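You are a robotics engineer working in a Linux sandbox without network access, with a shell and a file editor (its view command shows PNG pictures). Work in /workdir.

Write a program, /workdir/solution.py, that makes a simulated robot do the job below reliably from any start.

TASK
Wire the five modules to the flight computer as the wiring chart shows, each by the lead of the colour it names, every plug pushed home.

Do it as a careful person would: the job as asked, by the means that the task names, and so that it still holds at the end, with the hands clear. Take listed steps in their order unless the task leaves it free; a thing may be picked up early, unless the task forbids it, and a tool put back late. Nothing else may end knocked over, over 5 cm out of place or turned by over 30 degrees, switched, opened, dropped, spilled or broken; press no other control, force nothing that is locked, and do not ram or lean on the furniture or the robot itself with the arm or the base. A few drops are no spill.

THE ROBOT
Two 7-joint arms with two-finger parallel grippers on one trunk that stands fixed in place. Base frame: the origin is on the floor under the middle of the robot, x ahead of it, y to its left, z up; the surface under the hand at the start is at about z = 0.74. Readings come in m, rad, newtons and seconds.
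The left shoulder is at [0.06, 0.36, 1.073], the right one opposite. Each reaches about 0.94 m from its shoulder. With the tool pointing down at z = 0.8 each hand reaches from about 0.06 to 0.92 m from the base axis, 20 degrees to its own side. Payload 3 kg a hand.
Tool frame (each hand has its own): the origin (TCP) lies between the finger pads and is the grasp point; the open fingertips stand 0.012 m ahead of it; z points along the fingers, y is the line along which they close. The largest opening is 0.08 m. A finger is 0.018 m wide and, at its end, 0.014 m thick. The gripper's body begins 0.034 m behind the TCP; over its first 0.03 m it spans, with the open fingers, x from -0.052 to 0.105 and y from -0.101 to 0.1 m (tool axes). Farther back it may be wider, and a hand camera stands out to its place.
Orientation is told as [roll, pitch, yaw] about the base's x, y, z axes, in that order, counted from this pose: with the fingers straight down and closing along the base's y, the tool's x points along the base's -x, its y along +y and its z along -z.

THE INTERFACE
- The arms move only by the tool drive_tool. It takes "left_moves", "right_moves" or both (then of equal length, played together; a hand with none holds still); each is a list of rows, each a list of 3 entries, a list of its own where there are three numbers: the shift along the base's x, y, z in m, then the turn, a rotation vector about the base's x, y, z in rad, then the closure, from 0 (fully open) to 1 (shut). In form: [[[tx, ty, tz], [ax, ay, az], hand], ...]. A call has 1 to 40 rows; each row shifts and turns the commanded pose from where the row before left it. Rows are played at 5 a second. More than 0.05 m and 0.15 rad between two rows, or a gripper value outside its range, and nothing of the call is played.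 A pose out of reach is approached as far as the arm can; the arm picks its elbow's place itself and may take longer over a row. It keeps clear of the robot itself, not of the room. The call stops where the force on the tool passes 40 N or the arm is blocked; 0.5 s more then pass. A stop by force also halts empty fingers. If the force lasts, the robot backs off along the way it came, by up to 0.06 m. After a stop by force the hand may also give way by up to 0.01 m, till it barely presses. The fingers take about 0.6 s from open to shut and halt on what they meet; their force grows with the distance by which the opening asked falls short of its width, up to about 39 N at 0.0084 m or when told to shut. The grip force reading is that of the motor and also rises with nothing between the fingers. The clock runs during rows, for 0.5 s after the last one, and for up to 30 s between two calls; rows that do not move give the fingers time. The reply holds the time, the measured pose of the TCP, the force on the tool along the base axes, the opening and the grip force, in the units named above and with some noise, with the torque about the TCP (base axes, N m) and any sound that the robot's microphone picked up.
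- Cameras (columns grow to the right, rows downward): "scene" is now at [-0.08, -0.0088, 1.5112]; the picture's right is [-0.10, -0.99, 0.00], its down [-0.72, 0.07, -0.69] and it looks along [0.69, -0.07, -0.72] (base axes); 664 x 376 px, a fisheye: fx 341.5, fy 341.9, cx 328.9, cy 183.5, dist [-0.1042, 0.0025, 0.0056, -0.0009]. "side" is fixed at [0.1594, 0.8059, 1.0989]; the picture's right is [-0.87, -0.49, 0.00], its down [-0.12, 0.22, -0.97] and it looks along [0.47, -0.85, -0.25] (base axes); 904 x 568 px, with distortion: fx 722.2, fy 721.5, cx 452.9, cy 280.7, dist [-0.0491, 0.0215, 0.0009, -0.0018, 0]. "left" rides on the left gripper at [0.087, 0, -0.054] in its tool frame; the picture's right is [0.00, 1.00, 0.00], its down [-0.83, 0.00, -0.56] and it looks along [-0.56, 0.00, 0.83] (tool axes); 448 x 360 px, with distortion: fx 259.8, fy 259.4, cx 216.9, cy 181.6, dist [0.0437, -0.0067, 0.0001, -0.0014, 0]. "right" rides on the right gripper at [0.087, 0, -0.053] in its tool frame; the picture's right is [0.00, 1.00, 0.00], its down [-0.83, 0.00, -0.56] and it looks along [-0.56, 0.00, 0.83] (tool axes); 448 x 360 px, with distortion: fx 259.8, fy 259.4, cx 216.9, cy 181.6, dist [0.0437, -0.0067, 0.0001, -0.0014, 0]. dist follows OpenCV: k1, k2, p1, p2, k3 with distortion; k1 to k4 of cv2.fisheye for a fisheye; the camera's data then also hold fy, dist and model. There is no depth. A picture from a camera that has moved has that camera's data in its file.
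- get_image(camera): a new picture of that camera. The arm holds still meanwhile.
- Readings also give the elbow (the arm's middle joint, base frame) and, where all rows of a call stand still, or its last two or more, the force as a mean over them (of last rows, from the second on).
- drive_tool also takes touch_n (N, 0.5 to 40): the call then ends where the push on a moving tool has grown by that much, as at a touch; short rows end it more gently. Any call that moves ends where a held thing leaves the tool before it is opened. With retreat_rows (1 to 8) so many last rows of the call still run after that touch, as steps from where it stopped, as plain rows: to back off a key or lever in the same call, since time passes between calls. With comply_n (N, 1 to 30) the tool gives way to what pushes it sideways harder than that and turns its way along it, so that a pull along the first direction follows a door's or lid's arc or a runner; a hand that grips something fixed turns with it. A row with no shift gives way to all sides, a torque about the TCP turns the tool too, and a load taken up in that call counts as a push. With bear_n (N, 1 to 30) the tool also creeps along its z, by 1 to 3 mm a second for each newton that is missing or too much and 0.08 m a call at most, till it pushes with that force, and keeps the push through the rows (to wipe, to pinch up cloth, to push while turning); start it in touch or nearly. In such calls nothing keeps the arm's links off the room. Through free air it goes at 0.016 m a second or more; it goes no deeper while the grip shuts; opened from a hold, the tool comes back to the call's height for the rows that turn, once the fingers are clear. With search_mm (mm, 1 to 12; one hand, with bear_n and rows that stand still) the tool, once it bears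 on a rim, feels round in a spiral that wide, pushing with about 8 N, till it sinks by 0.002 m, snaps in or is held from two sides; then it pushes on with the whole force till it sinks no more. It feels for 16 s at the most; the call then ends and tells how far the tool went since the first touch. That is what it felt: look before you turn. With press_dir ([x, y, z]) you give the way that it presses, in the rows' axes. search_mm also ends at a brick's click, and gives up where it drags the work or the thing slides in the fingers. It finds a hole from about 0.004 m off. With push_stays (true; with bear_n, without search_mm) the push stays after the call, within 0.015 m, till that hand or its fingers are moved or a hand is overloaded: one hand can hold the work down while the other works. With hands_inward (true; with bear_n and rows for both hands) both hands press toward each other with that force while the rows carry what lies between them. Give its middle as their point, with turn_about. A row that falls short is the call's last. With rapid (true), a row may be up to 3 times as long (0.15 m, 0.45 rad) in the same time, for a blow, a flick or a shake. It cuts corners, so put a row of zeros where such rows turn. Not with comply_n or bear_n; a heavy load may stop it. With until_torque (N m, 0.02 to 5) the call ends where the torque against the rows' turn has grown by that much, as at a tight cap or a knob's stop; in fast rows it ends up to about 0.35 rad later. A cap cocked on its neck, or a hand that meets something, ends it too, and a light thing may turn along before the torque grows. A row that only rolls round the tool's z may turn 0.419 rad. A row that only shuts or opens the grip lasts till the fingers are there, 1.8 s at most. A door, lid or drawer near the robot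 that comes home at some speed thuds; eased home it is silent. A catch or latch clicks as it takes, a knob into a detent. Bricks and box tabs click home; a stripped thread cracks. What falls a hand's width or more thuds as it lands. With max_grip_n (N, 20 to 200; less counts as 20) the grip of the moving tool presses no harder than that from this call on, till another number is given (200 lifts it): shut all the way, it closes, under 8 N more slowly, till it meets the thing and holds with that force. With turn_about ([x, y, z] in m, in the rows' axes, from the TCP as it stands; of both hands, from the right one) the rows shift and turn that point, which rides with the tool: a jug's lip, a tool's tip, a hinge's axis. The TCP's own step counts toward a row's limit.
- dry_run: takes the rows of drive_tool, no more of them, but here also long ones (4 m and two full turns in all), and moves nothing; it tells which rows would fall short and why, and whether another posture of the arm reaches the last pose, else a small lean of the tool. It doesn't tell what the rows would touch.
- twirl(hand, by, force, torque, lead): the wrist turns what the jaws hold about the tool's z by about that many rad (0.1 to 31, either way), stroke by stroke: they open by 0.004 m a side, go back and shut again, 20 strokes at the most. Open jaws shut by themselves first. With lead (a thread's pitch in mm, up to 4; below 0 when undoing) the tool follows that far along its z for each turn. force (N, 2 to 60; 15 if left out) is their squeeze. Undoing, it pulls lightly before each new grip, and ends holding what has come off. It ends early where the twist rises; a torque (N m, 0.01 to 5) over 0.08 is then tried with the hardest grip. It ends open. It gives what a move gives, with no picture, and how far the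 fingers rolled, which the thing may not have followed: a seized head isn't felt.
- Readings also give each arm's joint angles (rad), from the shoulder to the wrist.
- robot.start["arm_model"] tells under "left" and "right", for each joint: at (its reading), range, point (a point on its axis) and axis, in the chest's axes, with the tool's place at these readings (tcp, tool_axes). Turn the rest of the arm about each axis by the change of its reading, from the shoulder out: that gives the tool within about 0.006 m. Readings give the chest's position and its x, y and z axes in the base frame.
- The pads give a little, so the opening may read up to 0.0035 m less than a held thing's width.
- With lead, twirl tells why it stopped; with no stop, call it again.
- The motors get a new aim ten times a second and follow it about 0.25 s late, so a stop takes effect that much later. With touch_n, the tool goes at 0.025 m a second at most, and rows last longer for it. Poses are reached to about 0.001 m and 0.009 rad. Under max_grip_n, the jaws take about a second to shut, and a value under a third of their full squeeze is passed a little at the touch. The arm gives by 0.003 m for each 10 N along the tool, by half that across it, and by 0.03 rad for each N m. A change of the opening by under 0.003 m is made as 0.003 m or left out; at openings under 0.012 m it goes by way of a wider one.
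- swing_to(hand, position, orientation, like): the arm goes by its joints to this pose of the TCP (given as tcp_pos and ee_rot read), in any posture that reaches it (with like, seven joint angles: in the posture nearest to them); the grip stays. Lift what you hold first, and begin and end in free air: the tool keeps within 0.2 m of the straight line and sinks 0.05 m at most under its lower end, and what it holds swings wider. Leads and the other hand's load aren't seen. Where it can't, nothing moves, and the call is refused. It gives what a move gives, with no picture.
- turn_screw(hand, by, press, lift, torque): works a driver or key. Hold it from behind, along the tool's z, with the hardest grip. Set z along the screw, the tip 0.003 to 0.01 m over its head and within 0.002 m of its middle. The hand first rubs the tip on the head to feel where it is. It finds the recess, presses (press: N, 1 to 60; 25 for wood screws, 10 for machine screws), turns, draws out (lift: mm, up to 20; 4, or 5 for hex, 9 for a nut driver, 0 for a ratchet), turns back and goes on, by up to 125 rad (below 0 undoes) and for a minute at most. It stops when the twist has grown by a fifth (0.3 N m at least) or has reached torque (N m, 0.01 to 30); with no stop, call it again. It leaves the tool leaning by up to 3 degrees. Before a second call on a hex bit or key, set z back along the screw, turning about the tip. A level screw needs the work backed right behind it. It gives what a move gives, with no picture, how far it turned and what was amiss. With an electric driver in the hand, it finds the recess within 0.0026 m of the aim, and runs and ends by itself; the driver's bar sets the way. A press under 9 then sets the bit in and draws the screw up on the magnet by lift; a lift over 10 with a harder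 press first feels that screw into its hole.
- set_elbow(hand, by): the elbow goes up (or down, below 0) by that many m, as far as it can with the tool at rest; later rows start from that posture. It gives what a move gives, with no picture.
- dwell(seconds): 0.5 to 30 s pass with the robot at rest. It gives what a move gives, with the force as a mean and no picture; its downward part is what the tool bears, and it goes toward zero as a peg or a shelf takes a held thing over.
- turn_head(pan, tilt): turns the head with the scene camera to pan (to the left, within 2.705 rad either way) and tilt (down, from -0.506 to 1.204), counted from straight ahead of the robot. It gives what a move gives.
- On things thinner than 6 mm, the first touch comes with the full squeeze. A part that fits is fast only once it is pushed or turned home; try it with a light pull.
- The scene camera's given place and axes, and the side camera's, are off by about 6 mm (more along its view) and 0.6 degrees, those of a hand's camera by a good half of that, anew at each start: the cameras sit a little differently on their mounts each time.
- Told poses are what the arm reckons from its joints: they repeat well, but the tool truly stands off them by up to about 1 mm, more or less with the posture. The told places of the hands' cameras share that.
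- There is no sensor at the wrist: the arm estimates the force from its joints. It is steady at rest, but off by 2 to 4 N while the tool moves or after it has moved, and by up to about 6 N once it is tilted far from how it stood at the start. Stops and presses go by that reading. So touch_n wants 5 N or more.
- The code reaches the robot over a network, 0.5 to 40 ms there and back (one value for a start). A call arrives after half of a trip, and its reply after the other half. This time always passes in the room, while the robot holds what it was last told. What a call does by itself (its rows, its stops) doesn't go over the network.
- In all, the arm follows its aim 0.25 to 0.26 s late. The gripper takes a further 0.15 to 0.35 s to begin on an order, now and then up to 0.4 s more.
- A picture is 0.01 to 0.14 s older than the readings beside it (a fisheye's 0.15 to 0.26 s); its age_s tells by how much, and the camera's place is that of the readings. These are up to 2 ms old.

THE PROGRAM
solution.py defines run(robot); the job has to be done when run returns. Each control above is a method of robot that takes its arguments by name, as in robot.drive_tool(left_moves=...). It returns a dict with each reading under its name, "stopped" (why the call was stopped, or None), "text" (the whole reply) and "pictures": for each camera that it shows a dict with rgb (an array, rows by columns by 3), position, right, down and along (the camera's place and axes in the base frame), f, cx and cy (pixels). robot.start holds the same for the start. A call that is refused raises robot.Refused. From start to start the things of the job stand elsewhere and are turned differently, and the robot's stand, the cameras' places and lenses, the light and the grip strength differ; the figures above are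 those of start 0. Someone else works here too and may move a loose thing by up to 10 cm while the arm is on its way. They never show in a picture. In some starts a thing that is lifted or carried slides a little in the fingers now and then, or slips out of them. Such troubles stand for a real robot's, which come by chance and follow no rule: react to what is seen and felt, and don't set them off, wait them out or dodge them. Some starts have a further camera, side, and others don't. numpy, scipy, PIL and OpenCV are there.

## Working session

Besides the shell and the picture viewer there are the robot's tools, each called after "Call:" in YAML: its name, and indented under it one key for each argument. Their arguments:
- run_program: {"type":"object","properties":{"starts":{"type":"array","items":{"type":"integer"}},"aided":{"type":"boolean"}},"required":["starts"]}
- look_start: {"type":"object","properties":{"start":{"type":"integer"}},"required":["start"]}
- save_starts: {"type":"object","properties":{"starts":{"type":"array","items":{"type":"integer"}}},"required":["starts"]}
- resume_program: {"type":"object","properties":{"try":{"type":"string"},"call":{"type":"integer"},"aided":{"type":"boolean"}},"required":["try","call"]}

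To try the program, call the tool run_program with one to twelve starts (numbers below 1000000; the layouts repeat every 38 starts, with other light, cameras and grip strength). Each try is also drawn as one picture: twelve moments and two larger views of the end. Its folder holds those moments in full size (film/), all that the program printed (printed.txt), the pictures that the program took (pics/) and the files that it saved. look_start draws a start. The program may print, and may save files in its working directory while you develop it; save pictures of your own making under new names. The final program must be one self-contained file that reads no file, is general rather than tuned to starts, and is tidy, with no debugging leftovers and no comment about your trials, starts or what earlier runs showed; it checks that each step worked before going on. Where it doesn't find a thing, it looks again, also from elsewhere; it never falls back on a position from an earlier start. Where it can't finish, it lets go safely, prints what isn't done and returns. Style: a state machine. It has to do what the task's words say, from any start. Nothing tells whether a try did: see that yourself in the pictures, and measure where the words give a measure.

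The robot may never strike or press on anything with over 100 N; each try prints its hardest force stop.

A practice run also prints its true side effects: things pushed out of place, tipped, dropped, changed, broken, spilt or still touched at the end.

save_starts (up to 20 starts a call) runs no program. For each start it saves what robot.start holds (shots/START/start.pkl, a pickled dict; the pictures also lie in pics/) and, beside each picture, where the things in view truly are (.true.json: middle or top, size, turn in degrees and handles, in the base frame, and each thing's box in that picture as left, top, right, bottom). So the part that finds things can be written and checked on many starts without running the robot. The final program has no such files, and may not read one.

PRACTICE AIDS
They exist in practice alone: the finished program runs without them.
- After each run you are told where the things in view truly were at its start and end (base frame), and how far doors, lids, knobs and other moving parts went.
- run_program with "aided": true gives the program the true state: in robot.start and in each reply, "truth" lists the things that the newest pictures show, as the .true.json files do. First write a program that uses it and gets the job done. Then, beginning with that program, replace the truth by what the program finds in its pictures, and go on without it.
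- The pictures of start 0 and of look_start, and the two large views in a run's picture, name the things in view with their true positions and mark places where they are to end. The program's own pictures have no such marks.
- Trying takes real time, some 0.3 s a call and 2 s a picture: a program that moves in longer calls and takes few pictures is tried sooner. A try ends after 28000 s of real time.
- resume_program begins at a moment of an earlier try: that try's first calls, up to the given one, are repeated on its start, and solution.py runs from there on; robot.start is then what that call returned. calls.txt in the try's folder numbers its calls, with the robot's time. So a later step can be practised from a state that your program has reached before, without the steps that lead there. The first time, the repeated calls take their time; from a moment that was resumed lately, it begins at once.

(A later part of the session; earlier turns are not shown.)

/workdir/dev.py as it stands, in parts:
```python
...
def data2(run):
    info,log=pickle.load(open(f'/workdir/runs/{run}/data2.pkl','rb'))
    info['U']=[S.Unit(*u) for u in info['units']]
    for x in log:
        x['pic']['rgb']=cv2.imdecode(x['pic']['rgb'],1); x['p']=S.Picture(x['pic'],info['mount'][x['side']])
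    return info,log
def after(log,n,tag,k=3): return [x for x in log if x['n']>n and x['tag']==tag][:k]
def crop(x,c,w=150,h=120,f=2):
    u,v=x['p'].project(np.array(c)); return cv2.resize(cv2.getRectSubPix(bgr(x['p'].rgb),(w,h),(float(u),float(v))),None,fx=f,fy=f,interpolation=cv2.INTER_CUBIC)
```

```bash
cd /workdir && for s in 020_start2 020_start3 020_start11 020_start26 019_start0 019_start7; do echo "== $s"; ./lg.sh $s | cut -c1-330; done
```

```text
== 020_start2
c78 white C D52 y-94 h-75 | l z0.0 (3 -0 -76) sc1.02 top0 | draw_out
c94 white M D40 y385 h75 | l z0.0 (-3 0 84) sc1.04 top0 | draw_out
c110 yellow M D40 y-158 h-90 | r z0.9 (-10 -0 -97) sc0.68 top0 | draw_out
c126 red C D36 y254 h90 | l z0.1 (0 4 87) sc0.75 top0 | draw_out
c142 blue C D89 y154 h90 | l z0.7 (8 1 92) sc0.71 grip(-5 0) snag8.5 | uncover l z0.7 (8 1 92) sc0.71 grip(-5 0) al16 snag0.2 | op-0.6 | <T z7603[-0.6 -0.2 0.0]> | put_down
c162 red C D101 y254 h105 | l z-0.0 (0 2 106) sc0.74 grip(-5 0)  | op-0.7 | held(0.0 0.1 -0.4) tilt-1 | <T z7865[0.9 1.9 -1.9]> | <T snap> | push(-5.8 0.6)
c187 yellow M D102 y-173 h-105 | r z0.5 (-6 -1 -104) sc0.68 al2  | op-0.7 | held(-0.4 -0.3 -0.6) | <T z7856[1.0 0.2 0.7]> | <T snap> | push(-5.0 0.9)
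c211 white C D104 y-101 h-75 | l z0.4 (3 2 -83) sc1.03 grip(10 0) al2 snag8.6 | uncover l z0.4 (3 2 -83) sc1.03 grip(5 0) al10 snag0.1 | op-1.0 | <T z7597[-0.6 0.2 1.2]> | put_down
c231 white M D104 y475 h105 | l z-0.4 (-2 0 110) sc0.97  | op-0.8 | held(-0.2 -0.2 0.5) | <T z7859[2.3 0.9 -1.0]> | <T snap> | push(-5.3 0.5)
c255 blue M D137 y-322 h-75 | r z-0.5 (-1 -0 -81) sc0.71  | op-0.8 | held(1.9 0.6 -0.1) | <T z7852[-1.5 0.5 0.9]> | <T snap> | push(-4.5 0.9)
c279 red M D145 y-112 h-45 | r z-0.4 (2 -0 -51) sc0.69  | op-0.7 | held(0.5 -0.4 -0.3) tilt-1 | <T z7864[-0.6 0.7 3.4]> | <sank snap> | <T z7871[-4.7 0.1 3.3]> | push(-8.2 0.8 0.9)
c305 yellow C D153 y292 h90 | l z0.9 (8 -1 88) sc0.75 snag0.4 | op-0.7 | held(0.4 -0.4 -0.4) | <T z786[-0.3 0.6 -0.5]> | <T snap> | push(-4.3 0.4)
c329 blue C D182 y160 h90 | l z0.7 (1 3 84) sc0.72 top2  | op-0.8 | held(2.0 0.4 -0.1) tilt-3 | <T z787[0.0 1.6 -1.0]> | <T z787[-3.8 1.2 0.3]> | push(-6.5 -4.4) | push_home: the blue plug did not go home | put_down
c356 blue C D120 y94 h45 | l z0.0 (-2 -2 42) sc0.70  | op-0.8 | held(0.4 -0.4 0.3) tilt1 | <T z7857[-1.0 1.0 0.0]> | <T snap> | push(-3.1 1.4)
c380 white C D195 y-11 h-105 | l z0.0 (1 0 -103) sc1.05  | op-0.8 | held(0.2 0.4 -0.2) | <T z7858[0.1 1.2 -1.8]> | <T snap> | push(-5.8 -0.0)
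c405 green M D230 y365 h90 | l z0.6 (6 -2 89) sc0.75  | op-0.7 | held(0.2 -0.4 0.5) | <T z7851[-0.1 0.3 0.7]> | <T snap> | push(-4.7 0.4)
c430 green C D234 y-113 h-105 | r z-0.1 (-3 -0 -100) sc0.70  | op-0.7 | held(1.5 -0.4 -0.2) tilt1 | <T z7856[-0.1 -1.8 -0.3]> | < z7864[-4.9 3.5 -4.0]> | <T snap> | push(-6.7 -4.5 -0.0)
c456 green C D234 y-112 h-100 | check_all r-0.6/0.56 b-0.9/0.51 y-0.7/0.53 r-0.9/0.59 g-0.4/0.51 b-0.4/0.60 w0.4/0.78 y-0.3/0.53 g-0.4/0.57 w-0.1/0.79 | All five modules are wired.
== 020_start3
c78 white C D29 y-94 h-75 | r z-0.1 (1 2 -82) sc0.97 top0 | <T z7672[-0.7 0.1 1.5]> | < z767[4.5 1.0 6.2]> | draw_out
c94 red C D30 y8 h60 | r z0.4 (-1 1 54) sc0.72 top1 grip(-10 0) al-5 snag0.1 | <T z7602[0.7 -0.7 1.4]> | op10.1 | pick_up: the fingers meet something beside the plug
c110 red C D30 y11 h60 | r z0.5 (-1 2 55) sc0.71 top1 grip(-10 0) al-5 snag0.3 | op-0.7 | held(-0.4 0.2 -0.7) | <T z7864[0.1 0.1 -0.4]> | <T snap> | push(-4.7 0.2)
c133 blue C D51 y116 h75 | l z-0.4 (-0 -1 76) sc0.75 grip(-10 0)  | op-0.6 | held(1.9 0.1 -0.8) | <T z7865[-2.5 0.7 -1.4]> | <sank snap> | <T z7867[-5.1 1.0 2.0]> | push(-11.4 -0.5 -0.2)
c158 white C D70 y-93 h-105 | r z-0.0 (0 1 -101) sc0.85 grip(10 0) al-5 snag1.3 | op-0.7 | held(0.1 -0.1 -1.5) tilt1 | <T z7868[-2.3 -0.2 -2.1]> | <sank snap> | <T z7886[-3.2 0.5 -0.8]> | push(-8.5 1.1 2.0)
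c183 white M D81 y419 h105 | l z0.0 (-0 -2 102) sc0.91  | op-0.7 | held(-0.4 -0.1 0.4) | <T z7854[-0.1 0.0 -0.7]> | <sank snap> | <T z7854[-1.2 -0.7 -1.2]> | push(-8.9 -0.1 0.3)
c208 blue M D105 y-292 h-75 | r z-0.1 (-1 -1 -75) sc0.73 al-5  | op-1.0 | held(2.4 -0.5 0.4) tilt1 | <T z7863[-1.0 -0.5 -0.9]> | <T snap> | push(-6.0 -0.9)
c232 red M D166 y-475 h-120 | r z0.1 (-0 3 -119) sc0.71  | op-0.7 | held(0.2 0.0 -0.3) | <T z786[-0.5 0.0 -1.3]> | <T snap> | push(-5.1 -0.3)
c256 yellow M D171 y-252 h-90 | r z0.5 (-5 -2 -82) sc0.73  | op-0.9 | held(0.8 -0.2 -0.0) | <T z786[-0.7 0.3 0.5]> | <sank snap> | <T z7878[-4.1 -0.9 1.5]> | push(-7.0 -0.2 0.2)
c281 yellow C D195 y200 h105 | l z0.4 (-0 -4 101) sc0.70 grip(0 -4)  | op-0.9 | held(0.2 -0.5 -1.7) tilt-4 | <T z7876[-2.8 -0.4 0.8]> | <sank snap> | <T z788[-7.1 1.0 1.6]> | push(-7.9 -0.3 -0.0)
c307 green C D219 y-159 h-90 | r z0.3 (-2 -3 -87) sc0.75  | op-0.9 | held(0.2 0.1 0.6) | <T z7855[-2.0 -0.6 0.4]> | <sank snap> | <T z7855[-2.8 -0.2 -0.8]> | push(-7.3 0.1 0.5)
c333 green M D240 y317 h90 | l z0.4 (-0 -4 99) sc0.76 grip(0 -4)  | op-0.9 | held(0.1 -0.2 -0.8) tilt-4 | <T z7875[-1.5 -0.9 2.6]> | <sank snap> | <T z7885[-5.4 -2.2 1.8]> | push(-8.6 -0.1 0.3)
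c359 green M D241 y317 h99 | check_all r-0.9/0.63 b-1.0/0.56 y-1.1/0.52 r-0.7/0.62 g-0.7/0.58 b-0.9/0.60 w1.0/0.79 y0.3/0.54 g0.4/0.57 w0.5/0.80 | All five modules are wired.
== 020_start11
c78 white C D18 y34 h-60 | l z-0.2 (2 1 -66) sc0.97 top0 | <T z7673[-1.1 1.0 0.5]> | < z7671[3.5 0.4 6.3]> | draw_out
c94 white M D18 y496 h75 | l z-0.5 (-0 -0 77) sc0.98  | op-0.8 | held(-1.1 0.9 0.5) | <T z7855[-1.9 2.7 -1.1]> | <T snap> | push(-4.3 1.1)
c118 white C D60 y19 h-75 | l z-0.2 (1 1 -75) sc0.94 grip(10 0)  | op-0.5 | held(-0.1 0.2 -1.6) | <T z7868[-4.3 1.2 0.4]> | < z7912[-27.9 1.2 0.9]> | <F40 at 49 z7911[-9.9 2.4 3.7]> | push(-7.9 6.2 6.2) | push_home: the white plug did not go home | <T z7634[-0.4 -0.1 0.5]> | put_down
c146 white C D119 y82 h-60 | l z-0.2 (-0 2 -61) sc0.95  | op-0.8 | held(-0.7 0.2 0.6) | <T z7856[-2.0 0.3 -1.2]> | <T snap> | push(-5.3 -0.1)
c170 blue M D123 y-188 h-90 | r z-0.6 (-0 -0 -83) sc0.72  | op-0.6 | held(1.5 0.2 0.5) | <T z7861[-2.1 0.0 -2.6]> | <T snap> | push(-3.9 1.1)
c194 yellow M D149 y-311 h-90 | r z0.0 (-2 -2 -95) sc0.73  | op-0.7 | held(-0.7 -0.1 -0.6) | <T z7864[-1.9 0.4 0.0]> | <sank snap> | <T z7863[-2.6 0.2 -0.8]> | push(-7.2 1.5 2.4)
c220 yellow C D178 y166 h90 | l z0.6 (-6 -1 88) sc0.71 grip(10 0) al-5 snag6.0 | uncover l z0.6 (-6 -1 88) sc0.71 grip(10 0) al-12 snag0.5 | op-0.4 | put_down
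c240 yellow C D137 y150 h60 | l z2.2 (-16 -3 60) sc0.70 top5  | op-0.4 | held(0.2 0.2 -0.5) tilt3 | <T z786[-2.9 0.3 -0.5]> | <sank snap> | <T z7873[-6.8 -0.1 0.6]> | push(-9.5 1.2 1.4)
c265 blue C D182 y198 h120 | l z0.1 (-3 -2 115) sc0.68 snag0.4 | op-0.6 | held(2.7 0.5 0.9) | <T z7854[-0.1 0.4 -1.4]> | <T snap> | push(-5.4 -0.9)
c289 red M D212 y-221 h-105 | r z-0.3 (1 -1 -96) sc0.69  | op-0.8 | held(-0.1 0.2 0.6) | <T z7857[-2.5 1.0 -0.6]> | <T snap> | push(-4.1 1.7)
c313 red C D156 y123 h105 | l z0.1 (1 3 102) sc0.71 top1 al2 snag0.1 | op-0.8 | held(0.7 0.6 0.2) tilt-1 | <T z7859[-4.7 3.4 1.3]> | < snap> | push(-5.5 -0.1)
c337 green M D233 y265 h90 | l z-0.1 (1 -2 99) sc0.74  | op-0.7 | held(-0.7 0.2 0.2) tilt1 | <T z7854[-3.5 0.6 -0.9]> | <T snap> | push(-5.0 0.3)
c361 green C D243 y-107 h-105 | l z-0.1 (-0 -2 -102) sc0.74  | op-0.7 | held(0.3 0.3 1.0) tilt1 | <T z7852[-2.8 0.2 -0.5]> | <sank snap> | <T z7855[-2.2 1.6 -0.9]> | push(-6.2 0.3 1.1)
c387 green C D243 y-107 h-102 | check_all r0.0/0.60 b-0.2/0.53 y0.0/0.57 r0.2/0.60 g0.4/0.58 b0.3/0.60 w0.9/0.83 y0.5/0.54 g0.1/0.63 w0.1/0.82 | All five modules are wired.
== 020_start26
c78 white M D58 y382 h90 | l z0.0 (-1 -1 95) sc0.95 top0 | draw_out
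c94 blue M D29 y-345 h-90 | r z-0.4 (-0 -0 -92) sc0.67 top0 | <T z7696[-0.1 -0.8 0.7]> | < z7666[-0.1 -0.3 5.9]> | draw_out
c110 blue M D51 y-348 h-90 | r z-0.2 (-2 -0 -98) sc0.68 grip(10 0) al2  | op-0.6 | held(2.3 -0.9 -2.8) | <T z7868[1.4 -1.0 -0.4]> | <sank snap> | <T z7883[-1.9 -1.1 -0.9]> | push(-12.3 0.4 0.7)
c135 blue C D29 y160 h105 | l z0.7 (1 1 103) sc0.66 top0 | <T z7694[-0.3 0.7 -1.2]> | < z768[3.0 -0.6 4.6]> | draw_out
c151 blue C D46 y165 h105 | l z0.8 (-1 3 108) sc0.69 grip(-10 0)  | op-0.8 | held(2.9 0.6 -1.6) | <T z7873[-2.2 1.6 1.8]> | <sank z7894[-4.4 1.7 -1.4]> | <T z7892[-4.1 0.8 -2.4]> | push(-11.7 -3.4 -3.0) | push_home: the blue plug did not go home | <T z7632[0.4 1.6 1.5]> | put_down
c179 white C D15 y-86 h-60 | l z0.8 (6 -1 -64) sc0.89 top0 | <T z7677[0.6 2.0 1.7]> | < z7546[3.7 1.4 1.0]> | draw_out
c195 white C D19 y-84 h-60 | l z0.7 (-0 2 -59) sc0.99 top0 | <T z7677[0.1 0.9 2.8]> | < z7611[0.8 -0.8 -1.0]> | draw_out
c211 white C D25 y-80 h-45 | l z0.3 (1 2 -53) sc1.00 grip(10 0) al-5 snag5.8 | uncover l z0.3 (1 2 -53) sc1.00 grip(10 0) al-20 snag0.1 | op-1.1 | <T z7608[-2.0 0.8 -0.2]> | put_down
c232 white M D107 y405 h120 | l z0.6 (-2 1 114) sc0.93  | op-0.9 | held(1.0 0.7 0.6) | <T z7861[-1.6 2.0 0.4]> | <T snap> | push(-5.2 -0.4)
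c256 yellow M D124 y-179 h-75 | r z0.1 (-1 -3 -80) sc0.68  | op-0.9 | held(-0.6 0.0 0.0) | <T z7859[1.2 1.1 -0.2]> | <T snap> | push(-5.9 0.2)
c280 blue C D160 y172 h60 | l z0.4 (-6 1 62) sc0.72 top2  | op-0.8 | held(1.8 0.1 1.4) tilt-3 | <T z7857[-0.3 -1.1 -2.2]> | <T snap> | push(-6.1 -0.1)
c304 white C D189 y-23 h-105 | l z0.2 (0 -1 -98) sc0.93  | op-0.9 | held(-0.8 -0.1 0.1) | <T z7857[-2.3 2.5 -1.9]> | <T snap> | push(-4.6 1.4)
c329 red C D194 y198 h75 | l z-0.0 (-1 -1 83) sc0.75 snag0.3 | op-0.8 | held(0.0 -0.2 -0.5) | <T z7856[0.6 1.0 -2.4]> | <T snap> | push(-5.9 0.2)
c354 yellow C D207 y289 h105 | l z0.6 (4 -2 101) sc0.73  | op-0.9 | held(1.6 0.8 -0.7) | <T z786[-0.8 0.8 -2.7]> | < z7887[-5.4 1.0 -4.8]> | < snap> | push(-7.6 -4.6 4.7)
c380 green M D243 y340 h90 | l z0.0 (-0 -2 90) sc0.74  | op-0.9 | held(1.0 0.9 -0.4) | <T z7866[0.4 0.2 0.2]> | <sank z7914[-3.3 2.5 -2.3]> | <T z791[1.3 -0.2 -5.7]> | push(-6.1 -2.5 -0.8) | push_home: the green plug did not go home | <T z7594[0.6 2.7 0.3]> | put_down
c409 green M D196 y327 h60 | l z-0.3 (-0 -1 67) sc0.73  | op-0.9 | held(0.0 0.1 0.5) tilt1 | <T z7861[-2.1 1.1 -1.4]> | <sank z7873[3.6 -0.1 -4.2]> | <T snap> | push(-6.3 -1.6 0.7)
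c434 green C D249 y-101 h-105 | r z-0.0 (-2 -0 -99) sc0.68  | op-0.9 | held(1.6 0.2 -0.8) tilt3 | <T z7857[0.5 -1.5 0.0]> | < z7901[-4.4 4.0 -8.3]> | push(-8.8 -6.2) | push_home: the green plug did not go home | <T z7615[1.4 -0.9 0.5]> | put_down
c462 green C D190 y-35 h-75 | l z-0.0 (0 -2 -75) sc0.75  | op-0.9 | held(-0.2 0.0 0.3) tilt1 | <T z7855[-3.3 1.1 0.4]> | <sank snap> | <T z7852[-3.3 1.2 -0.1]> | push(-7.8 0.8 2.3)
c487 red M D261 y-347 h-105 | r z-0.1 (-1 2 -101) sc0.66  | op-0.8 | held(0.2 0.1 0.5) tilt2 | <T z7854[-0.2 -0.4 0.5]> | <sank snap> | <T z7853[-5.1 -0.8 3.2]> | push(-9.9 -0.4 0.1)
c513 red M D261 y-345 h-101 | check_all r-0.3/0.57 b0.2/0.50 y-1.1/0.53 r-0.2/0.53 g0.2/0.57 b-0.3/0.62 w0.6/0.86 y-0.0/0.51 g0.4/0.57 w-0.0/0.81 | All five modules are wired.
== 019_start0
c78 white M D30 y380 h75 sc0.97 | l z-0.1 (-0 -0 80) sc0.97 top0 | <stopped in row 15 (left hand): z7676[-1.8 -1.2 -0.1]> | draw_out
c94 white M D77 y383 h90 sc0.94 | l z-0.4 (1 -0 91) sc0.91 grip(-10 0)  | op-0.6 | bring_near (1.7 0.0 -1.8) p0 sc0.67 true(0.5 0.4 -1.3) | <stopped in row 5 (left hand): > | push(-8.3 0.3 0.7)
c120 blue M D87 y-319 h-90 sc0.89 | r z0.1 (-3 -1 -91) sc0.70 grip(5 0)  | op-0.8 | bring_near (3.4 0.0 -2.5) p1 sc0.72 true(1.7 0.2 -0.4) | <stopped in row 7 (right hand):> | push(-10.8 -2.5 0.4)
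c146 white C D114 y-92 h-90 sc0.93 | r z0.0 (-0 -2 -93) sc0.96 snag0.1 | op-1.0 | bring_near (9.6 0.0 -1.7) p10 sc0.73 true(1.0 -0.4 0.4) tilt-1 | <stopped in row 5 (right hand):> | push(-9.5 -0.6 -0.5)
c173 yellow M D119 y-254 h-90 sc0.85 | r z0.4 (-3 -2 -84) sc0.72  | op-1.0 | bring_near (3.5 0.0 -1.6) p2 sc0.65 true(0.1 -0.4 -0.5) tilt1 | <stopped in row 8 (right hand):> | push(-4.8 -0.1)
c198 blue C D151 y152 h135 sc0.92 | l z2.2 (18 3 135) sc0.70 top6  | op-0.8 | bring_near (5.4 0.0 -6.3) p1 sc0.68 true(2.2 0.3 -2.6) tilt-2 | <stopped in row 5 (left hand): > | push(-13.1 0.2 0.6)
c224 red M D171 y-323 h-90 sc0.83 | r z-0.1 (-1 2 -90) sc0.72  | op-1.0 | bring_near (2.3 0.0 -0.3) p5 sc0.60 true(0.6 0.7 -0.5) | <stopped in row 5 (right hand):> | push(-10.8 -0.9 -0.7)
c250 yellow C D172 y226 h90 sc0.81 | l z0.1 (5 -0 84) sc0.70  | op-1.0 | bring_near (5.4 0.0 -3.2) p1 sc0.64 true(0.3 0.3 -0.4) | <stopped in row 5 (left hand): > | push(-6.9 0.2 0.3)
c276 red C D215 y37 h105 sc0.83 | r z0.5 (-3 2 100) sc0.73  | op-1.0 | bring_near (0.7 0.0 -0.9) p5 sc0.62 true(-1.5 -0.2 0.1) | <stopped in row 8 (right hand):> | push(-5.5 1.1)
c302 green M D221 y284 h90 sc0.84 | l z-0.0 (1 -2 87) sc0.71  | op-1.0 | bring_near (5.0 0.0 -2.5) p1 sc0.58 true(0.6 0.4 0.1) | <stopped in row 5 (left hand): > | push(-6.0 0.5 0.7)
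c328 green C D240 y-157 h-105 sc0.90 | r z0.0 (-1 0 -102) sc0.76  | op-1.0 | bring_near (4.9 0.0 -3.3) p-4 sc0.80 true(0.8 0.2 -0.9) tilt4 | <stopped in row 5 (right hand):> | push(-8.2 -0.4 -0.3)
c355 green C D239 y-156 h-102 sc0.76 | check_all | All five modules are wired.
== 019_start7
c76 yellow M D39 y-289 h-90 sc0.85 | r z0.3 (-5 -1 -86) sc0.70 top0 | draw_out
c92 blue M D84 y-209 h-105 sc0.87 | r z0.1 (-6 0 -104) sc0.74 grip(5 0)  | op-0.7 | bring_near (1.7 0.0 -3.0) p-0 sc0.78 true(1.7 -1.7 -1.0) | push(-8.7 -7.7) | push_home: the blue plug did not go home | put_down
c120 white M D104 y373 h90 sc0.88 | l z-1.0 (1 0 87) sc0.91 grip(-5 0)  | op-0.9 | bring_near (-1.0 0.0 -1.4) p-0 sc0.64 true(-0.4 -0.2 0.1) | push(-8.7 -2.6 -1.9) | push_home: the white plug did not go home | put_down
c149 yellow M D108 y-310 h-90 sc0.83 | r z0.4 (-6 -1 -88) sc0.69  | op-1.0 | bring_near (3.7 0.0 -3.0) p3 sc0.66 true(0.9 -1.4 0.0) tilt-1 | <stopped in row 8 (right hand):> | push(-5.2 0.6)
c175 blue C D129 y251 h90 sc0.85 | l z-0.7 (0 0 98) sc0.74 grip(5 0)  | op-0.7 | bring_near (2.7 0.0 -2.9) p1 sc0.71 true(2.3 -0.2 -0.8) | <stopped in row 5 (left hand): > | push(-11.9 0.2 0.3)
c202 white C D145 y-65 h-75 sc0.92 | l z-0.8 (0 0 -81) sc0.95 top1  | op-0.9 | bring_near (0.6 0.0 -1.0) p3 sc0.79 true(-0.6 -0.2 -0.0) tilt-1 | <stopped in row 5 (left hand): > | push(-9.3 0.2 0.3)
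c229 white M D145 y479 h60 sc0.92 | l z-1.1 (-0 1 57) sc0.92  | op-0.9 | bring_near (-1.2 0.0 -1.2) p0 sc0.76 true(-0.7 0.5 0.1) tilt-1 | <stopped in row 5 (left hand): > | push(-8.6 0.8 1.1)
c255 yellow C D147 y182 h60 sc0.86 | l z-0.0 (2 -1 61) sc0.74 top2 snag2.0 | op-1.0 | bring_near (5.0 0.0 -2.9) p3 sc0.61 true(0.5 0.2 1.1) tilt-3 | <stopped in row 5 (left hand): > | push(-9.7 0.3 0.6)
c281 blue M D168 y-160 h-75 sc0.88 | r z-0.3 (-1 -1 -79) sc0.74  | op-0.7 | bring_near (3.1 0.0 -3.1) p0 sc0.74 true(2.5 -0.8 -0.2) | <stopped in row 5 (right hand):> | push(-10.5 1.0 1.1)
c307 red C D202 y238 h75 sc0.83 | l z-0.6 (-0 0 81) sc0.74  | op-0.8 | bring_near (2.3 0.0 -2.2) p3 sc0.59 true(-0.1 0.2 -0.7) | <stopped in row 5 (left hand): > | push(-10.5 -0.8 -0.7)
c334 red M D201 y-326 h-90 sc0.80 | r z-0.4 (-2 0 -91) sc0.67  | op-0.8 | bring_near (-2.0 0.0 -2.3) p-15 sc0.65 true(-0.3 -0.8 0.3) | < snap> | push(-4.6 2.2)
c359 green M D202 y350 h75 sc0.81 | l z-0.5 (0 -1 82) sc0.78  | op-1.0 | bring_near (3.1 0.0 -1.6) p2 sc0.64 true(-0.2 -0.3 0.5) | <stopped in row 5 (left hand): > | push(-9.2 0.7 0.9)
c385 green C D231 y-110 h-105 sc0.89 | r z0.1 (-1 -2 -101) sc0.72  | op-1.0 | bring_near (3.9 0.0 -2.6) p1 sc0.75 true(1.9 -0.8 0.5) | <stopped in row 5 (right hand):> | push(-7.1 0.4 0.5)
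c412 green C D233 y-109 h-101 sc0.72 | check_all | All five modules are wired.
```

```bash
cd /workdir && for s in 020_start13 020_start15 020_start16 020_start20; do echo "== $s"; ./lg.sh $s | cut -c1-260; done
```

```text
== 020_start13
c78 white M D52 y359 h90 | l z-0.3 (1 -1 89) sc0.94  | op-1.0 | held(1.0 -0.3 0.4) tilt1 | <T z7851[0.0 -0.1 0.8]> | <T snap> | push(-5.5 -0.7)
c102 blue C D52 y43 h90 | l z0.1 (-1 2 89) sc0.72 grip(-10 0)  | op-0.6 | held(2.0 0.8 -2.9) | <T z7862[0.7 -1.2 1.7]> | <sank z7896[0.0 -1.7 -1.0]> | <T z7895[-4.5 -0.3 -0.8]> | push(-12.4 -3.3 -3.2) | push_home: the blue plug did not go home | <T z7615[0.2 -
c130 blue M D69 y-439 h-90 | r z-0.3 (-2 -0 -94) sc0.72 grip(10 0)  | op-0.6 | held(1.3 0.4 -1.7) tilt1 | <T z7874[-1.6 -1.1 3.3]> | <sank snap> | <T z7888[-2.5 -0.9 2.4]> | push(-11.0 0.3 0.4)
c155 yellow C D107 y205 h90 | l z2.4 (88 1 88) sc0.70 top5  | tip_over
c171 yellow C D99 y203 h75 | l z2.5 (-89 3 87) sc0.70 top5 grip(-5 0)  | tip_over
c187 yellow C D110 y205 h90 | l z2.4 (-90 2 87) sc0.69 top5  | tip_over
c203 yellow C D95 y202 h90 | l z2.4 (-20 -2 87) sc0.69 top5 grip(-5 0)  | op-17.0 | pick_up: the fingers shut on nothing
c221 yellow C D95 y202 h90 | l z2.1 (-17 -2 87) sc0.70 top5 grip(-5 0)  | op-17.0 | pick_up: the fingers shut on nothing
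c238 yellow C D95 y202 h90 | l z2.1 (-18 -2 87) sc0.70 top5 grip(-5 0)  | op-17.0 | pick_up: the fingers shut on nothing
c255 red M D117 y-385 h-75 | r z-0.4 (-0 1 -81) sc0.73  | op-0.9 | held(-0.9 0.8 -0.1) | <T z7857[-0.5 1.2 -0.7]> | <T snap> | push(-4.8 0.3)
c278 white C D117 y-137 h-105 | r z-0.5 (0 0 -105) sc0.98  | op-0.8 | held(-0.1 -0.1 -0.4) | <T z7861[-1.2 0.2 1.1]> | <sank snap> | <T z787[-2.4 1.0 2.3]> | push(-7.7 -0.4 -0.3)
c304 blue C D102 y95 h105 | l z5.3 (52 12 95) sc0.76 top14 grip(0 12) snag4.1 | tip_over
c320 blue C D111 y94 h105 | l z4.5 (19 13 99) sc0.79 top10 grip(0 13) snag1.5 | op-16.0 | pick_up: the fingers shut on nothing
c338 blue C D111 y94 h105 | l z4.3 (19 13 99) sc0.79 top10 grip(0 13) snag0.7 | op-16.0 | pick_up: the fingers shut on nothing
c355 blue C D111 y94 h105 | l z4.1 (19 12 99) sc0.77 top10 grip(0 12) snag2.4 | op-16.0 | pick_up: the fingers shut on nothing
c372 blue C D111 y94 h105 | l z4.2 (19 12 99) sc0.81 top10 grip(0 12) snag0.5 | op-16.0 | pick_up: the fingers shut on nothing
c389 yellow M D171 y-271 h-120 | r z0.5 (-8 0 -112) sc0.74  | op-0.9 | held(-0.1 -0.1 0.0) tilt-1 | <T z7854[0.7 1.1 -0.7]> | <sank snap> | <T z7874[-4.5 -0.8 3.7]> | push(-6.4 -0.5 -0.4)
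c413 red C D198 y1 h105 | r z-0.5 (-0 -1 101) sc0.73  | op-0.9 | held(-0.1 -0.2 -0.1) tilt1 | <T z7855[1.1 2.0 0.4]> | < z7868[-9.2 1.2 2.1]> | <T snap> | push(-7.1 -2.9 -0.2)
c438 green M D231 y152 h90 | l z-0.0 (1 -2 87) sc0.74  | op-0.9 | held(0.4 0.2 -0.1) tilt1 | <T z7848[1.6 -1.6 -2.6]> | <T snap> | push(-5.1 -0.2)
c462 green C D242 y-208 h-105 | r z-0.2 (-1 -1 -100) sc0.79  | op-0.9 | held(-0.8 -0.2 -0.6) tilt1 | <T z7858[-1.6 -0.2 3.2]> | <sank snap> | <T z7866[-6.7 -0.4 4.0]> | push(-7.4 0.2 0.2)
c488 yellow C D96 y205 h90 | l z0.1 (4 -1 86) sc0.73 grip(-5 0)  | op-0.9 | held(1.4 1.0 -0.3) | <T z7868[-2.3 -0.6 -1.2]> | <sank z7868[-2.5 -1.6 0.1]> | push(-8.0 -7.2) | push_home: the yellow plug did not go home | <T z7587[2.7 -1.4 0.0]> | put_down
c515 yellow C D186 y173 h90 | l z0.1 (-0 -3 85) sc0.70  | op-17.0 | pick_up: the fingers shut on nothing
c533 yellow C D184 y173 h90 | l z0.1 (-0 -3 85) sc0.69  | op-17.0 | pick_up: the fingers shut on nothing
c550 yellow C D184 y173 h90 | l z0.0 (0 -3 85) sc0.71  | op-17.0 | pick_up: the fingers shut on nothing
c567 yellow C D184 y173 h90 | l z-0.1 (-2 -1 84) sc0.70  | op-17.0 | pick_up: the fingers shut on nothing
c584 yellow C D184 y173 h90 | l z0.1 (-0 -3 85) sc0.71  | op-17.0 | pick_up: the fingers shut on nothing
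c601 blue C D198 y82 h135 | l z2.3 (-86 -3 143) sc0.76 top6 al2 snag0.1 | tip_over
c616 blue C D198 y82 h135 | l z2.6 (-87 -2 142) sc0.74 top6 al2 snag0.2 | tip_over
c631 blue C D198 y82 h135 | l z2.2 (-88 -3 143) sc0.76 top6 al2 snag0.1 | tip_over
c647 blue C D198 y82 h135 | l z2.2 (-87 -3 142) sc0.76 top6 al2 snag0.2 | tip_over
c662 blue C D199 y81 h142 | Not done: the blue lead is not plugged into the computer; the yellow lead is not plugged into the computer
== 020_start15
c78 blue M D45 y-324 h-75 | r z-0.7 (-0 -0 -71) sc0.71 top0 | draw_out
c94 white M D-3 y313 h75 | l z-0.1 (-1 -2 76) sc0.96  | op-1.2 | held(0.3 0.1 0.0) | <T z7853[0.4 1.9 -3.5]> | <sank snap> | <T z7872[-7.4 2.0 0.2]> | push(-7.0 -0.6 -0.6)
c119 red C D87 y66 h90 | r z-0.5 (-2 0 88) sc0.72 grip(-5 0) al-5 snag6.7 | uncover r z-0.5 (-2 0 88) sc0.72 grip(-5 0) al-12 snag0.7 | op-1.2 | <T z7596[1.1 -0.2 0.4]> | put_down
c139 blue M D98 y-332 h-90 | r z0.6 (-89 -3 -94) sc0.66 grip(5 0) al-5 snag8.8 | tip_over
c155 blue M D99 y-332 h-90 | r z0.7 (-88 -3 -95) sc0.67 grip(5 0) al-5 snag25.8 | <T z767[-0.8 -0.7 -1.0]> | tip_over | tip_over: the fingers do not get in beside the plug
c171 blue M D99 y-333 h-90 | r z0.5 (-88 -2 -95) sc0.68 grip(5 0) al-5 snag21.3 | tip_over
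c186 blue M D101 y-333 h-90 | r z-0.0 (-4 1 -96) sc0.66 grip(5 0) al2 snag40.7 | uncover r z-0.0 (-4 1 -96) sc0.66 grip(5 0) al16 snag8.9 | <T z7662[-1.1 -0.6 -0.7]> | op6.1 | pick_up: the fingers meet something beside the plug
c202 blue M D101 y-333 h-90 | r z0.5 (-88 -2 -94) sc0.66 grip(5 0) al2 snag20.2 | tip_over
c217 red M D104 y-416 h-75 | r z-0.3 (-0 3 -75) sc0.70  | op-0.8 | held(1.1 0.2 0.6) | <T z7853[-0.9 -3.1 -1.8]> | <T snap> | push(-5.6 -0.4)
c241 yellow M D131 y-327 h-90 | r z0.4 (-6 0 -81) sc0.76 grip(10 0) al-5 snag2.6 | op-1.0 | held(0.8 -0.5 -1.5) | <T z7863[-2.8 -0.3 2.2]> | <sank snap> | <T z7885[-3.3 0.0 -1.4]> | push(-7.8 0.8 1.3)
c266 white C D120 y-186 h-75 | r z0.6 (-6 1 -84) sc0.94 top1 grip(5 0) snag21.7 | uncover r z0.6 (-6 1 -84) sc0.94 top1 grip(5 0) snag21.7 | op-1.2 | < pop z7895[0.7 0.6 -0.5]> | held(0.6 -0.3 -0.6) tilt-1 | <T z7861[-2.5 -0.6 0.1]> | <sank z7871[2.1 0.9 -1.2]
c295 red C D160 y-30 h105 | r z-0.3 (-0 -0 103) sc0.70  | op-0.8 | held(-0.7 -0.2 -0.0) | <T z7855[-0.9 -1.9 0.1]> | <T snap> | push(-5.9 0.5)
c319 blue C D171 y135 h105 | r z-0.3 (1 -0 103) sc0.69 grip(-10 0) al2 snag10.1 | uncover r z-0.3 (1 -0 103) sc0.69 al16 snag0.6 | <T z7639[-0.4 -0.3 1.6]> | op6.1 | pick_up: the fingers meet something beside the plug
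c335 blue C D171 y133 h105 | r z0.1 (-0 3 102) sc0.67 grip(10 0) al-5 snag0.2 | op-1.0 | held(2.0 -0.5 -1.4) | <T z7869[0.0 -1.3 0.8]> | <sank z7918[-1.8 -0.3 -0.9]> | <T z7921[-5.8 -1.6 3.2]> | push(-10.9 -8.2 -7.8) | push_home: the blue plug did not go home 
c363 blue C D178 y24 h60 | r z-0.3 (1 -1 66) sc0.74  | op-1.0 | held(1.2 0.2 0.6) | <T z7848[-0.6 0.6 -1.3]> | <T snap> | push(-4.3 0.9)
c387 yellow C D207 y151 h90 | l z0.7 (3 0 83) sc0.73 al2 snag0.2 | op-1.0 | held(0.9 -0.5 -0.5) | <T z7857[1.1 1.4 -3.1]> | <F40 at 40 snap> | <T z7872[-4.8 4.6 -0.2]> | push(-7.1 -0.6 -0.5)
c413 white C D231 y-143 h-90 | r z-0.2 (1 -0 -95) sc0.98 snag0.2 | op-1.2 | held(-0.7 -0.1 -0.5) tilt1 | <T z7857[-1.8 -1.2 0.6]> | <sank snap> | <T z7853[-4.4 -5.6 1.4]> | push(-7.0 0.5 1.5)
c439 green C D246 y-269 h-90 | r z0.4 (-6 -1 -90) sc0.76 snag0.4 | op-1.0 | held(0.8 0.6 0.1) | <T z7852[-0.5 -0.4 -0.1]> | <sank snap> | <T z7861[-8.4 -1.3 0.1]> | push(-6.3 -0.2 -0.1)
c465 green M D251 y247 h90 | l z0.3 (0 -4 88) sc0.72  | op-1.0 | held(0.8 -0.4 1.0) | <T z7855[-0.7 1.0 -1.6]> | <sank snap> | <T z7862[-7.4 2.3 2.3]> | push(-9.8 -0.6 -0.5)
c491 blue M D78 y-416 h-75 | r z-0.5 (-0 0 -78) sc0.61 grip(5 0) al-5 snag14.3 | uncover r z-0.5 (-0 0 -78) sc0.61 grip(5 0) al-20 snag0.2 | op-0.6 | <T z7894[-0.5 -1.0 -0.8]> | put_down | put_down: the plug was held back or slipped out | <T z7618[1.8 -0.8 2.2
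c512 blue M D174 y-411 h-75 | r z-0.6 (0 -0 -74) sc0.70 grip(10 0) al-5 snag0.3 | op-1.0 | held(1.6 0.1 -2.2) | <T z7869[-0.4 1.1 0.7]> | <sank z7915[-3.6 -1.0 -0.9]> | <T z7918[-5.9 -0.2 3.1]> | push(-11.4 -7.7 -7.3) | push_home: the blue plug did not go home
c540 blue M D126 y-389 h-75 | r z-0.4 (1 -0 -69) sc0.73  | op-1.0 | held(3.1 -0.2 0.8) | <T z7853[0.7 0.1 -1.5]> | <T snap> | push(-5.6 -0.7)
c564 blue M D125 y-389 h-69 | check_all r-0.7/0.61 b-1.1/0.50 y2.6/0.07 r0.7/0.55 g-0.5/0.61 b0.0/0.61 w0.4/0.87 y0.0/0.60 g-0.0/0.60 w0.2/0.84 | All five modules are wired.
== 020_start16
c78 blue M D42 y-364 h-90 | r z-0.0 (-3 -0 -92) sc0.73 top0 | draw_out
c94 white C D39 y-227 h-75 | r z4.1 (7 -4 -84) sc0.98 top6 | draw_out
c110 blue C D30 y118 h90 | l z-0.0 (4 -0 88) sc0.67 grip(-10 0) snag0.2 | <T z7685[-0.6 0.5 2.0]> | op6.0 | pick_up: the fingers meet something beside the plug
c126 blue C D32 y116 h90 | l z-0.1 (4 0 88) sc0.67 grip(-10 0)  | <T z7678[1.1 0.5 0.5]> | op10.6 | pick_up: the fingers meet something beside the plug
c141 blue C D32 y116 h90 | l z0.0 (5 -0 89) sc0.67 grip(-10 0)  | op-1.0 | held(2.3 0.9 -2.0) | <T z7872[-1.0 1.4 2.1]> | <sank z789[-0.7 0.1 -2.1]> | <T z7889[-4.2 0.9 0.1]> | push(-11.5 -4.2 -3.6) | push_home: the blue plug did not go home | <T z7615[-0.2 0.
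c168 yellow C D74 y119 h60 | l z1.5 (7 5 66) sc0.73 top6 grip(-5 5)  | op-0.9 | held(3.0 0.1 -5.2) tilt18 | <T z786[-0.9 0.2 1.1]> | <sank z7826[-1.7 0.2 0.5]> | push(-9.9 -6.6) | push_home: the yellow plug did not go home | <T z7677[1.1 1.7 0.5]> | put_down
c195 white M D81 y253 h90 | l z-0.4 (-0 1 85) sc0.99 grip(-10 0)  | op-0.7 | held(0.5 0.6 -1.8) | <T z786[-2.6 0.3 0.6]> | <sank z7899[-1.0 1.7 0.2]> | <T z7899[-1.1 0.5 0.3]> | push(-7.5 -2.7 -1.7) | push_home: the white plug did not go home | <T z7605[-0.7 1
c223 white C D105 y-142 h-75 | r z0.1 (2 -1 -82) sc0.97 grip(5 0)  | op-0.7 | held(-0.2 0.0 -0.6) tilt1 | <T z7855[-4.6 0.4 2.1]> | <sank z7873[-4.1 -0.5 0.6]> | <T z7869[-3.9 -1.3 -0.8]> | push(-7.8 -5.2 -4.0) | push_home: the white plug did not go home | put
c252 blue M D102 y-344 h-90 | r z0.0 (-1 1 -97) sc0.74 grip(5 0) al-5 snag3.7 | <T z7669[0.1 -1.9 3.2]> | op5.7 | pick_up: the fingers meet something beside the plug
c268 blue M D102 y-344 h-90 | r z-0.0 (-2 0 -97) sc0.74 grip(5 0) al-5 snag3.7 | <T z767[-1.7 -1.4 1.6]> | op6.4 | pick_up: the fingers meet something beside the plug
c283 blue M D102 y-344 h-90 | r z0.0 (-1 -0 -97) sc0.73 grip(5 0) al-5 snag3.0 | <T z767[-3.4 -0.8 3.0]> | op6.0 | pick_up: the fingers meet something beside the plug
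c298 blue M D102 y-344 h-90 | r z0.0 (-1 0 -97) sc0.72 grip(5 0) al-5 snag2.3 | <T z7668[1.0 -0.5 2.8]> | op5.7 | pick_up: the fingers meet something beside the plug
c313 blue M D102 y-344 h-90 | r z0.0 (-1 1 -97) sc0.72 grip(5 0) al-5 snag1.1 | <T z767[-1.2 0.0 4.1]> | op6.0 | pick_up: the fingers meet something beside the plug
c328 green C D116 y-266 h-90 | r z0.3 (-5 -1 -89) sc0.77 snag0.1 | op-0.9 | held(-1.3 0.4 -0.0) | <T z7855[-1.7 -0.9 2.1]> | <sank snap> | <T z7858[-8.1 -2.6 5.4]> | push(-6.3 -0.1 -0.1)
c353 yellow M D138 y-349 h-90 | r z0.8 (-5 -2 -81) sc0.74 grip(5 0) snag0.5 | <T z7656[-0.7 -2.7 2.0]> | op9.6 | pick_up: the fingers meet something beside the plug
c369 yellow M D138 y-349 h-90 | r z1.1 (-9 -1 -81) sc0.76 grip(5 0) snag0.6 | <T z7658[-1.8 0.0 1.7]> | op10.3 | pick_up: the fingers meet something beside the plug
c384 yellow M D138 y-349 h-90 | r z1.8 (-7 -0 -81) sc0.72 snag0.9 | <T z7678[-1.1 -1.1 2.3]> | op5.7 | pick_up: the fingers meet something beside the plug
c399 yellow M D138 y-349 h-90 | r z1.0 (-9 -1 -81) sc0.76 snag0.4 | <T z7679[-0.7 -1.5 4.3]> | op5.7 | pick_up: the fingers meet something beside the plug
c414 yellow M D138 y-349 h-90 | r z1.0 (-9 -0 -81) sc0.75 snag0.1 | <T z7677[-1.7 -1.6 3.1]> | op6.4 | pick_up: the fingers meet something beside the plug
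c429 yellow M D138 y-349 h-90 | r z0.6 (-5 -2 -81) sc0.75 snag0.2 | <T z7677[-0.5 0.7 2.8]> | op6.1 | pick_up: the fingers meet something beside the plug
c444 white M D157 y352 h30 | l z-0.6 (0 0 30) sc0.97  | op-1.1 | held(-0.2 -0.1 0.4) tilt-1 | <T z786[0.1 0.5 0.2]> | <T snap> | push(-4.3 0.7)
c467 green M D166 y319 h105 | l z-0.2 (0 -2 108) sc0.74  | op-0.9 | held(5.7 0.6 -4.1) tilt15 | <T z7855[-1.1 1.0 -1.0]> | <the held thing left the tool;  z7961[1.4 0.7 -0.5]> | push(-11.6 -6.3) | push_home: the green plug did not go home
c493 green M D26 y155 h0 | l z-0.1 (1 2 -2) sc0.73 top0 | <T z7664[0.5 0.8 -0.5]> | <F40 at 40 z7648[2.7 0.4 0.5]> | draw_out
c508 green M D27 y149 h0 | l z-0.1 (2 1 -7) sc0.77 top0 | <T z7664[1.8 -0.6 0.5]> | draw_out | draw_out: the fingers do not get in behind the plug
c524 green M D27 y149 h0 | l z-0.3 (2 0 -7) sc0.76 top0 | <T z7663[1.0 0.0 1.6]> | draw_out | draw_out: the fingers do not get in behind the plug
c539 green M D27 y149 h0 | l z-0.1 (2 1 -7) sc0.76 top0 | <T z7664[1.5 0.8 -0.3]> | draw_out | draw_out: the fingers do not get in behind the plug
c554 green M D27 y149 h0 | l z-0.4 (-1 1 -8) sc0.76 top0 | <T z7662[0.0 0.2 -0.3]> | draw_out | draw_out: the fingers do not get in behind the plug | <F40 at 40 z7663[0.4 0.3 -1.0]>
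c569 white C D182 y-68 h-75 | r z0.6 (1 4 -69) sc0.98 top1 grip(0 4)  | op-1.1 | held(-1.4 0.0 -0.9) tilt3 | <T z7853[-3.5 -2.9 2.3]> | <sank snap> | <T z7864[-6.6 -1.2 3.0]> | push(-7.1 0.5 0.6)
c593 yellow C D209 y121 h90 | l z0.3 (-5 1 98) sc0.73 al-5 snag0.5 | op-0.9 | held(1.9 0.2 0.3) | <T z786[-1.9 1.6 0.6]> | <sank snap> | <T z7868[-4.2 1.3 0.0]> | push(-8.1 -0.7 -0.6)
c618 blue C D113 y80 h165 | l z6.2 (-3 26 152) sc0.71 top17 grip(0 26) snag0.4 | op-1.0 | held(1.2 0.2 1.0) | <T z785[-0.8 0.2 -0.3]> | <T z785[-6.7 2.7 1.3]> | push(-4.8 -2.0) | push_home: the blue plug did not go home | put_down
c645 blue C D114 y79 h152 | Not done: the red lead is not plugged into its module; the red lead is not plugged into the computer; the blue
== 020_start20
c78 yellow M D49 y-200 h-105 | r z0.0 (-3 -1 -102) sc0.74 top0 | draw_out
c94 blue C D16 y268 h90 | l z-0.1 (-0 1 82) sc0.55 top0 | <T z7693[0.4 0.4 1.8]> | <F40 at 40 z7691[1.8 0.1 -1.0]> | draw_out
c110 blue C D15 y273 h90 | l z-0.4 (-1 0 80) sc0.55 top0 | <T z7692[1.6 1.7 -0.1]> | < z7562[1.1 0.2 -0.9]> | draw_out
c126 blue C D24 y273 h75 | l z-0.4 (2 0 80) sc0.78 top0 | <T z7694[0.5 1.1 -0.9]> | < z7657[3.0 1.9 2.2]> | draw_out
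c142 blue C D52 y277 h90 | l z0.1 (2 -2 91) sc0.72 top0 | draw_out
c158 white C D39 y22 h-75 | l z-0.0 (1 2 -75) sc0.99 grip(10 0)  | op-0.8 | held(0.7 -1.0 -2.5) | <T z7856[0.4 0.0 -1.8]> | <sank z7943[-0.9 -1.9 -2.2]> | <T z7932[-3.0 -0.4 -1.6]> | push(-9.0 7.1 7.2) | push_home: the white plug did not go home | <T z764[0.7 
c186 white M D90 y556 h75 | l z-0.7 (0 -0 81) sc0.92  | op-0.8 | held(-0.1 0.5 1.4) tilt-1 | <T z7853[-1.2 0.4 -3.7]> | <sank snap> | <T z7856[-6.0 -1.9 2.6]> | push(-8.2 1.1 1.2)
c212 yellow M D105 y-209 h-105 | r z-0.1 (-0 -2 -99) sc0.69 grip(5 0) al2 snag8.6 | uncover r z-0.1 (-0 -2 -99) sc0.69 grip(5 0) al10  | <T z7623[0.0 -0.6 0.7]> | op9.8 | pick_up: the fingers meet something beside the plug
c228 yellow M D104 y-209 h-105 | r z0.6 (6 -1 -97) sc0.69 grip(5 0) al2 snag14.9 | uncover r z0.6 (6 -1 -97) sc0.69 grip(5 0) al16  | op-1.0 | put_down
c247 blue C D117 y274 h60 | l z-0.6 (-0 0 58) sc0.70  | op-0.9 | held(1.3 0.4 0.1) | <T z7857[0.5 -1.5 -1.2]> | <T snap> | push(-4.1 0.9)
c272 blue M D117 y-191 h-60 | r z-0.0 (-1 -2 -63) sc0.73  | op-0.9 | held(1.8 0.3 -0.2) | <T z7853[0.1 0.0 -0.1]> | <T snap> | push(-3.0 1.9)
c296 white C D140 y27 h-75 | l z-0.2 (-1 1 -80) sc0.98 grip(-5 0) snag0.7 | op-1.0 | <T pop z7898[1.4 -1.6 -0.9]> | held(-51.8 -95.1 -31.5) | bring_near: the plug was held back or slipped out | <T z7598[0.7 -0.9 -0.8]> | put_down
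c317 green M D159 y421 h75 | l z-0.2 (1 -1 81) sc0.73  | op-1.0 | held(0.1 0.6 0.9) tilt1 | <T z7852[0.4 0.3 -2.8]> | <T snap> | push(-4.4 1.0)
c342 yellow C D171 y265 h90 | l z0.7 (-8 -0 93) sc0.70 grip(-5 0) al2 snag0.9 | op-17.0 | pick_up: the fingers shut on nothing
c360 yellow C D171 y265 h90 | l z0.5 (-6 -1 93) sc0.68 grip(-5 0) al2 snag0.1 | op-17.0 | pick_up: the fingers shut on nothing
c377 yellow C D171 y265 h90 | l z0.5 (-7 -1 93) sc0.70 grip(-5 0) al2 snag0.4 | op-17.0 | pick_up: the fingers shut on nothing
c394 yellow C D171 y265 h90 | l z1.2 (3 1 92) sc0.70 grip(-5 0) al2 snag0.2 | op-17.0 | pick_up: the fingers shut on nothing
c411 yellow C D171 y265 h90 | l z0.7 (-8 -1 93) sc0.69 grip(-5 0) al2 snag0.4 | op-17.0 | pick_up: the fingers shut on nothing
c428 yellow C D171 y265 h90 | l z0.7 (-8 -0 93) sc0.68 grip(-5 0) al2 snag0.4 | op-17.0 | pick_up: the fingers shut on nothing
c445 yellow M D174 y-200 h-120 | r z0.4 (4 -2 -114) sc0.72  | op-17.0 | pick_up: the fingers shut on nothing
c462 yellow M D174 y-201 h-120 | r z0.3 (6 -0 -114) sc0.73  | op-17.0 | pick_up: the fingers shut on nothing
c479 yellow M D174 y-201 h-120 | r z0.2 (5 -1 -114) sc0.72  | op-17.0 | pick_up: the fingers shut on nothing
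c496 white C D183 y55 h-75 | l z-0.0 (-1 1 -80) sc0.93 grip(-5 0) snag0.8 | op-1.0 | held(-0.0 -0.0 -1.0) | <T z7864[-1.3 0.1 -0.6]> | <T z7864[-2.6 -0.9 0.0]> | push(-5.8 -5.5) | push_home: the white plug did not go home | <T z7593[1.9 -0.4 0.0]> | put_down
c522 white C D160 y81 h-75 | l z0.1 (1 2 -78) sc0.94 grip(-5 0)  | op-0.8 | held(0.5 0.2 -0.7) tilt1 | <T z7863[0.9 -1.1 -0.6]> | <sank snap> | <T z7876[-1.4 -1.0 -0.9]> | push(-6.2 0.7 1.0)
c547 red M D196 y-314 h-90 | r z0.0 (-0 3 -90) sc0.70  | op-0.9 | held(-0.3 -0.6 0.6) | <T z7854[0.2 -0.4 -2.2]> | <T snap> | push(-3.9 1.7)
c571 green C D231 y-65 h-90 | r z-0.2 (-1 -1 -95) sc0.68  | op-1.0 | held(0.9 0.1 0.8) | <T z7849[-0.2 -1.4 -1.2]> | <T snap> | push(-4.7 0.3)
c596 red C D140 y82 h90 | l z0.6 (-0 1 95) sc0.70 top1 grip(10 0) al2 snag10.2 | uncover l z0.6 (-0 1 95) sc0.70 top1 grip(10 0) al16 snag1.2 | op-0.9 | < pop z7692[1.4 0.2 -0.1]> | put_down
c616 red C D182 y31 h75 | l z-0.0 (-1 3 78) sc0.70 grip(10 0) al2 snag0.7 | op-13.0 | pick_up: the fingers shut on nothing
c634 red C D182 y31 h75 | l z-0.3 (-1 2 80) sc0.69 grip(10 0) al2 snag0.7 | op-13.0 | pick_up: the fingers shut on nothing
c651 red C D182 y31 h75 | l z0.1 (-4 1 80) sc0.70 grip(10 0) al2 snag1.2 | op-13.0 | pick_up: the fingers shut on nothing
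c668 red C D183 y30 h80 | Not done: the red lead is not plugged into the computer; the yellow lead is not plugged into its module; the y
```

View /workdir/start0/pics/000_scene.png

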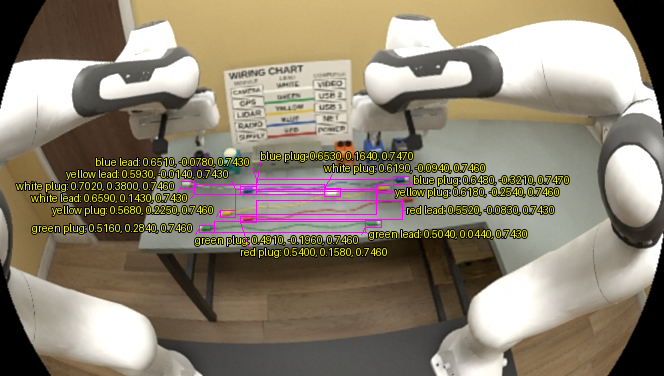

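```bash
cd /workdir && cat mont.py && python3 - <<E
from dev import *
ims=[]
for run,n in (('020_start20',296),('020_start20',596),('020_start15',266),('020_start16',252)):
    info,log=data2(run)
    xs=after(log,n,'inspect')
    for x in xs: ims.append(crop(x,xs[0]['plug']['centre'],220,150,2))
cv2.imwrite('v/pops.png',np.vstack([np.hstack(ims[i:i+3]) for i in range(0,12,3)]))
E
```

```text
import sys,cv2,numpy as np
def mont(ims,cols,out,scale=1):
    h=max(i.shape[0] for i in ims); w=max(i.shape[1] for i in ims)
    rows=(len(ims)+cols-1)//cols
    M=np.zeros((rows*h,cols*w,3),np.uint8)
    for k,i in enumerate(ims):
        M[(k//cols)*h:(k//cols)*h+i.shape[0],(k%cols)*w:(k%cols)*w+i.shape[1]]=i
    if scale!=1: M=cv2.resize(M,None,fx=scale,fy=scale,interpolation=cv2.INTER_CUBIC if scale>1 else cv2.INTER_AREA)
    cv2.imwrite(out,M)
if __name__=='__main__':
    out=sys.argv[1]; cols=int(sys.argv[2]); sc=float(sys.argv[3])
    ims=[]
    for f in sys.argv[4:]:
        i=cv2.imread(f); cv2.putText(i,f[-28:],(3,12),0,0.4,(255,0,255),1); ims.append(i)
    mont(ims,cols,out,sc)
```

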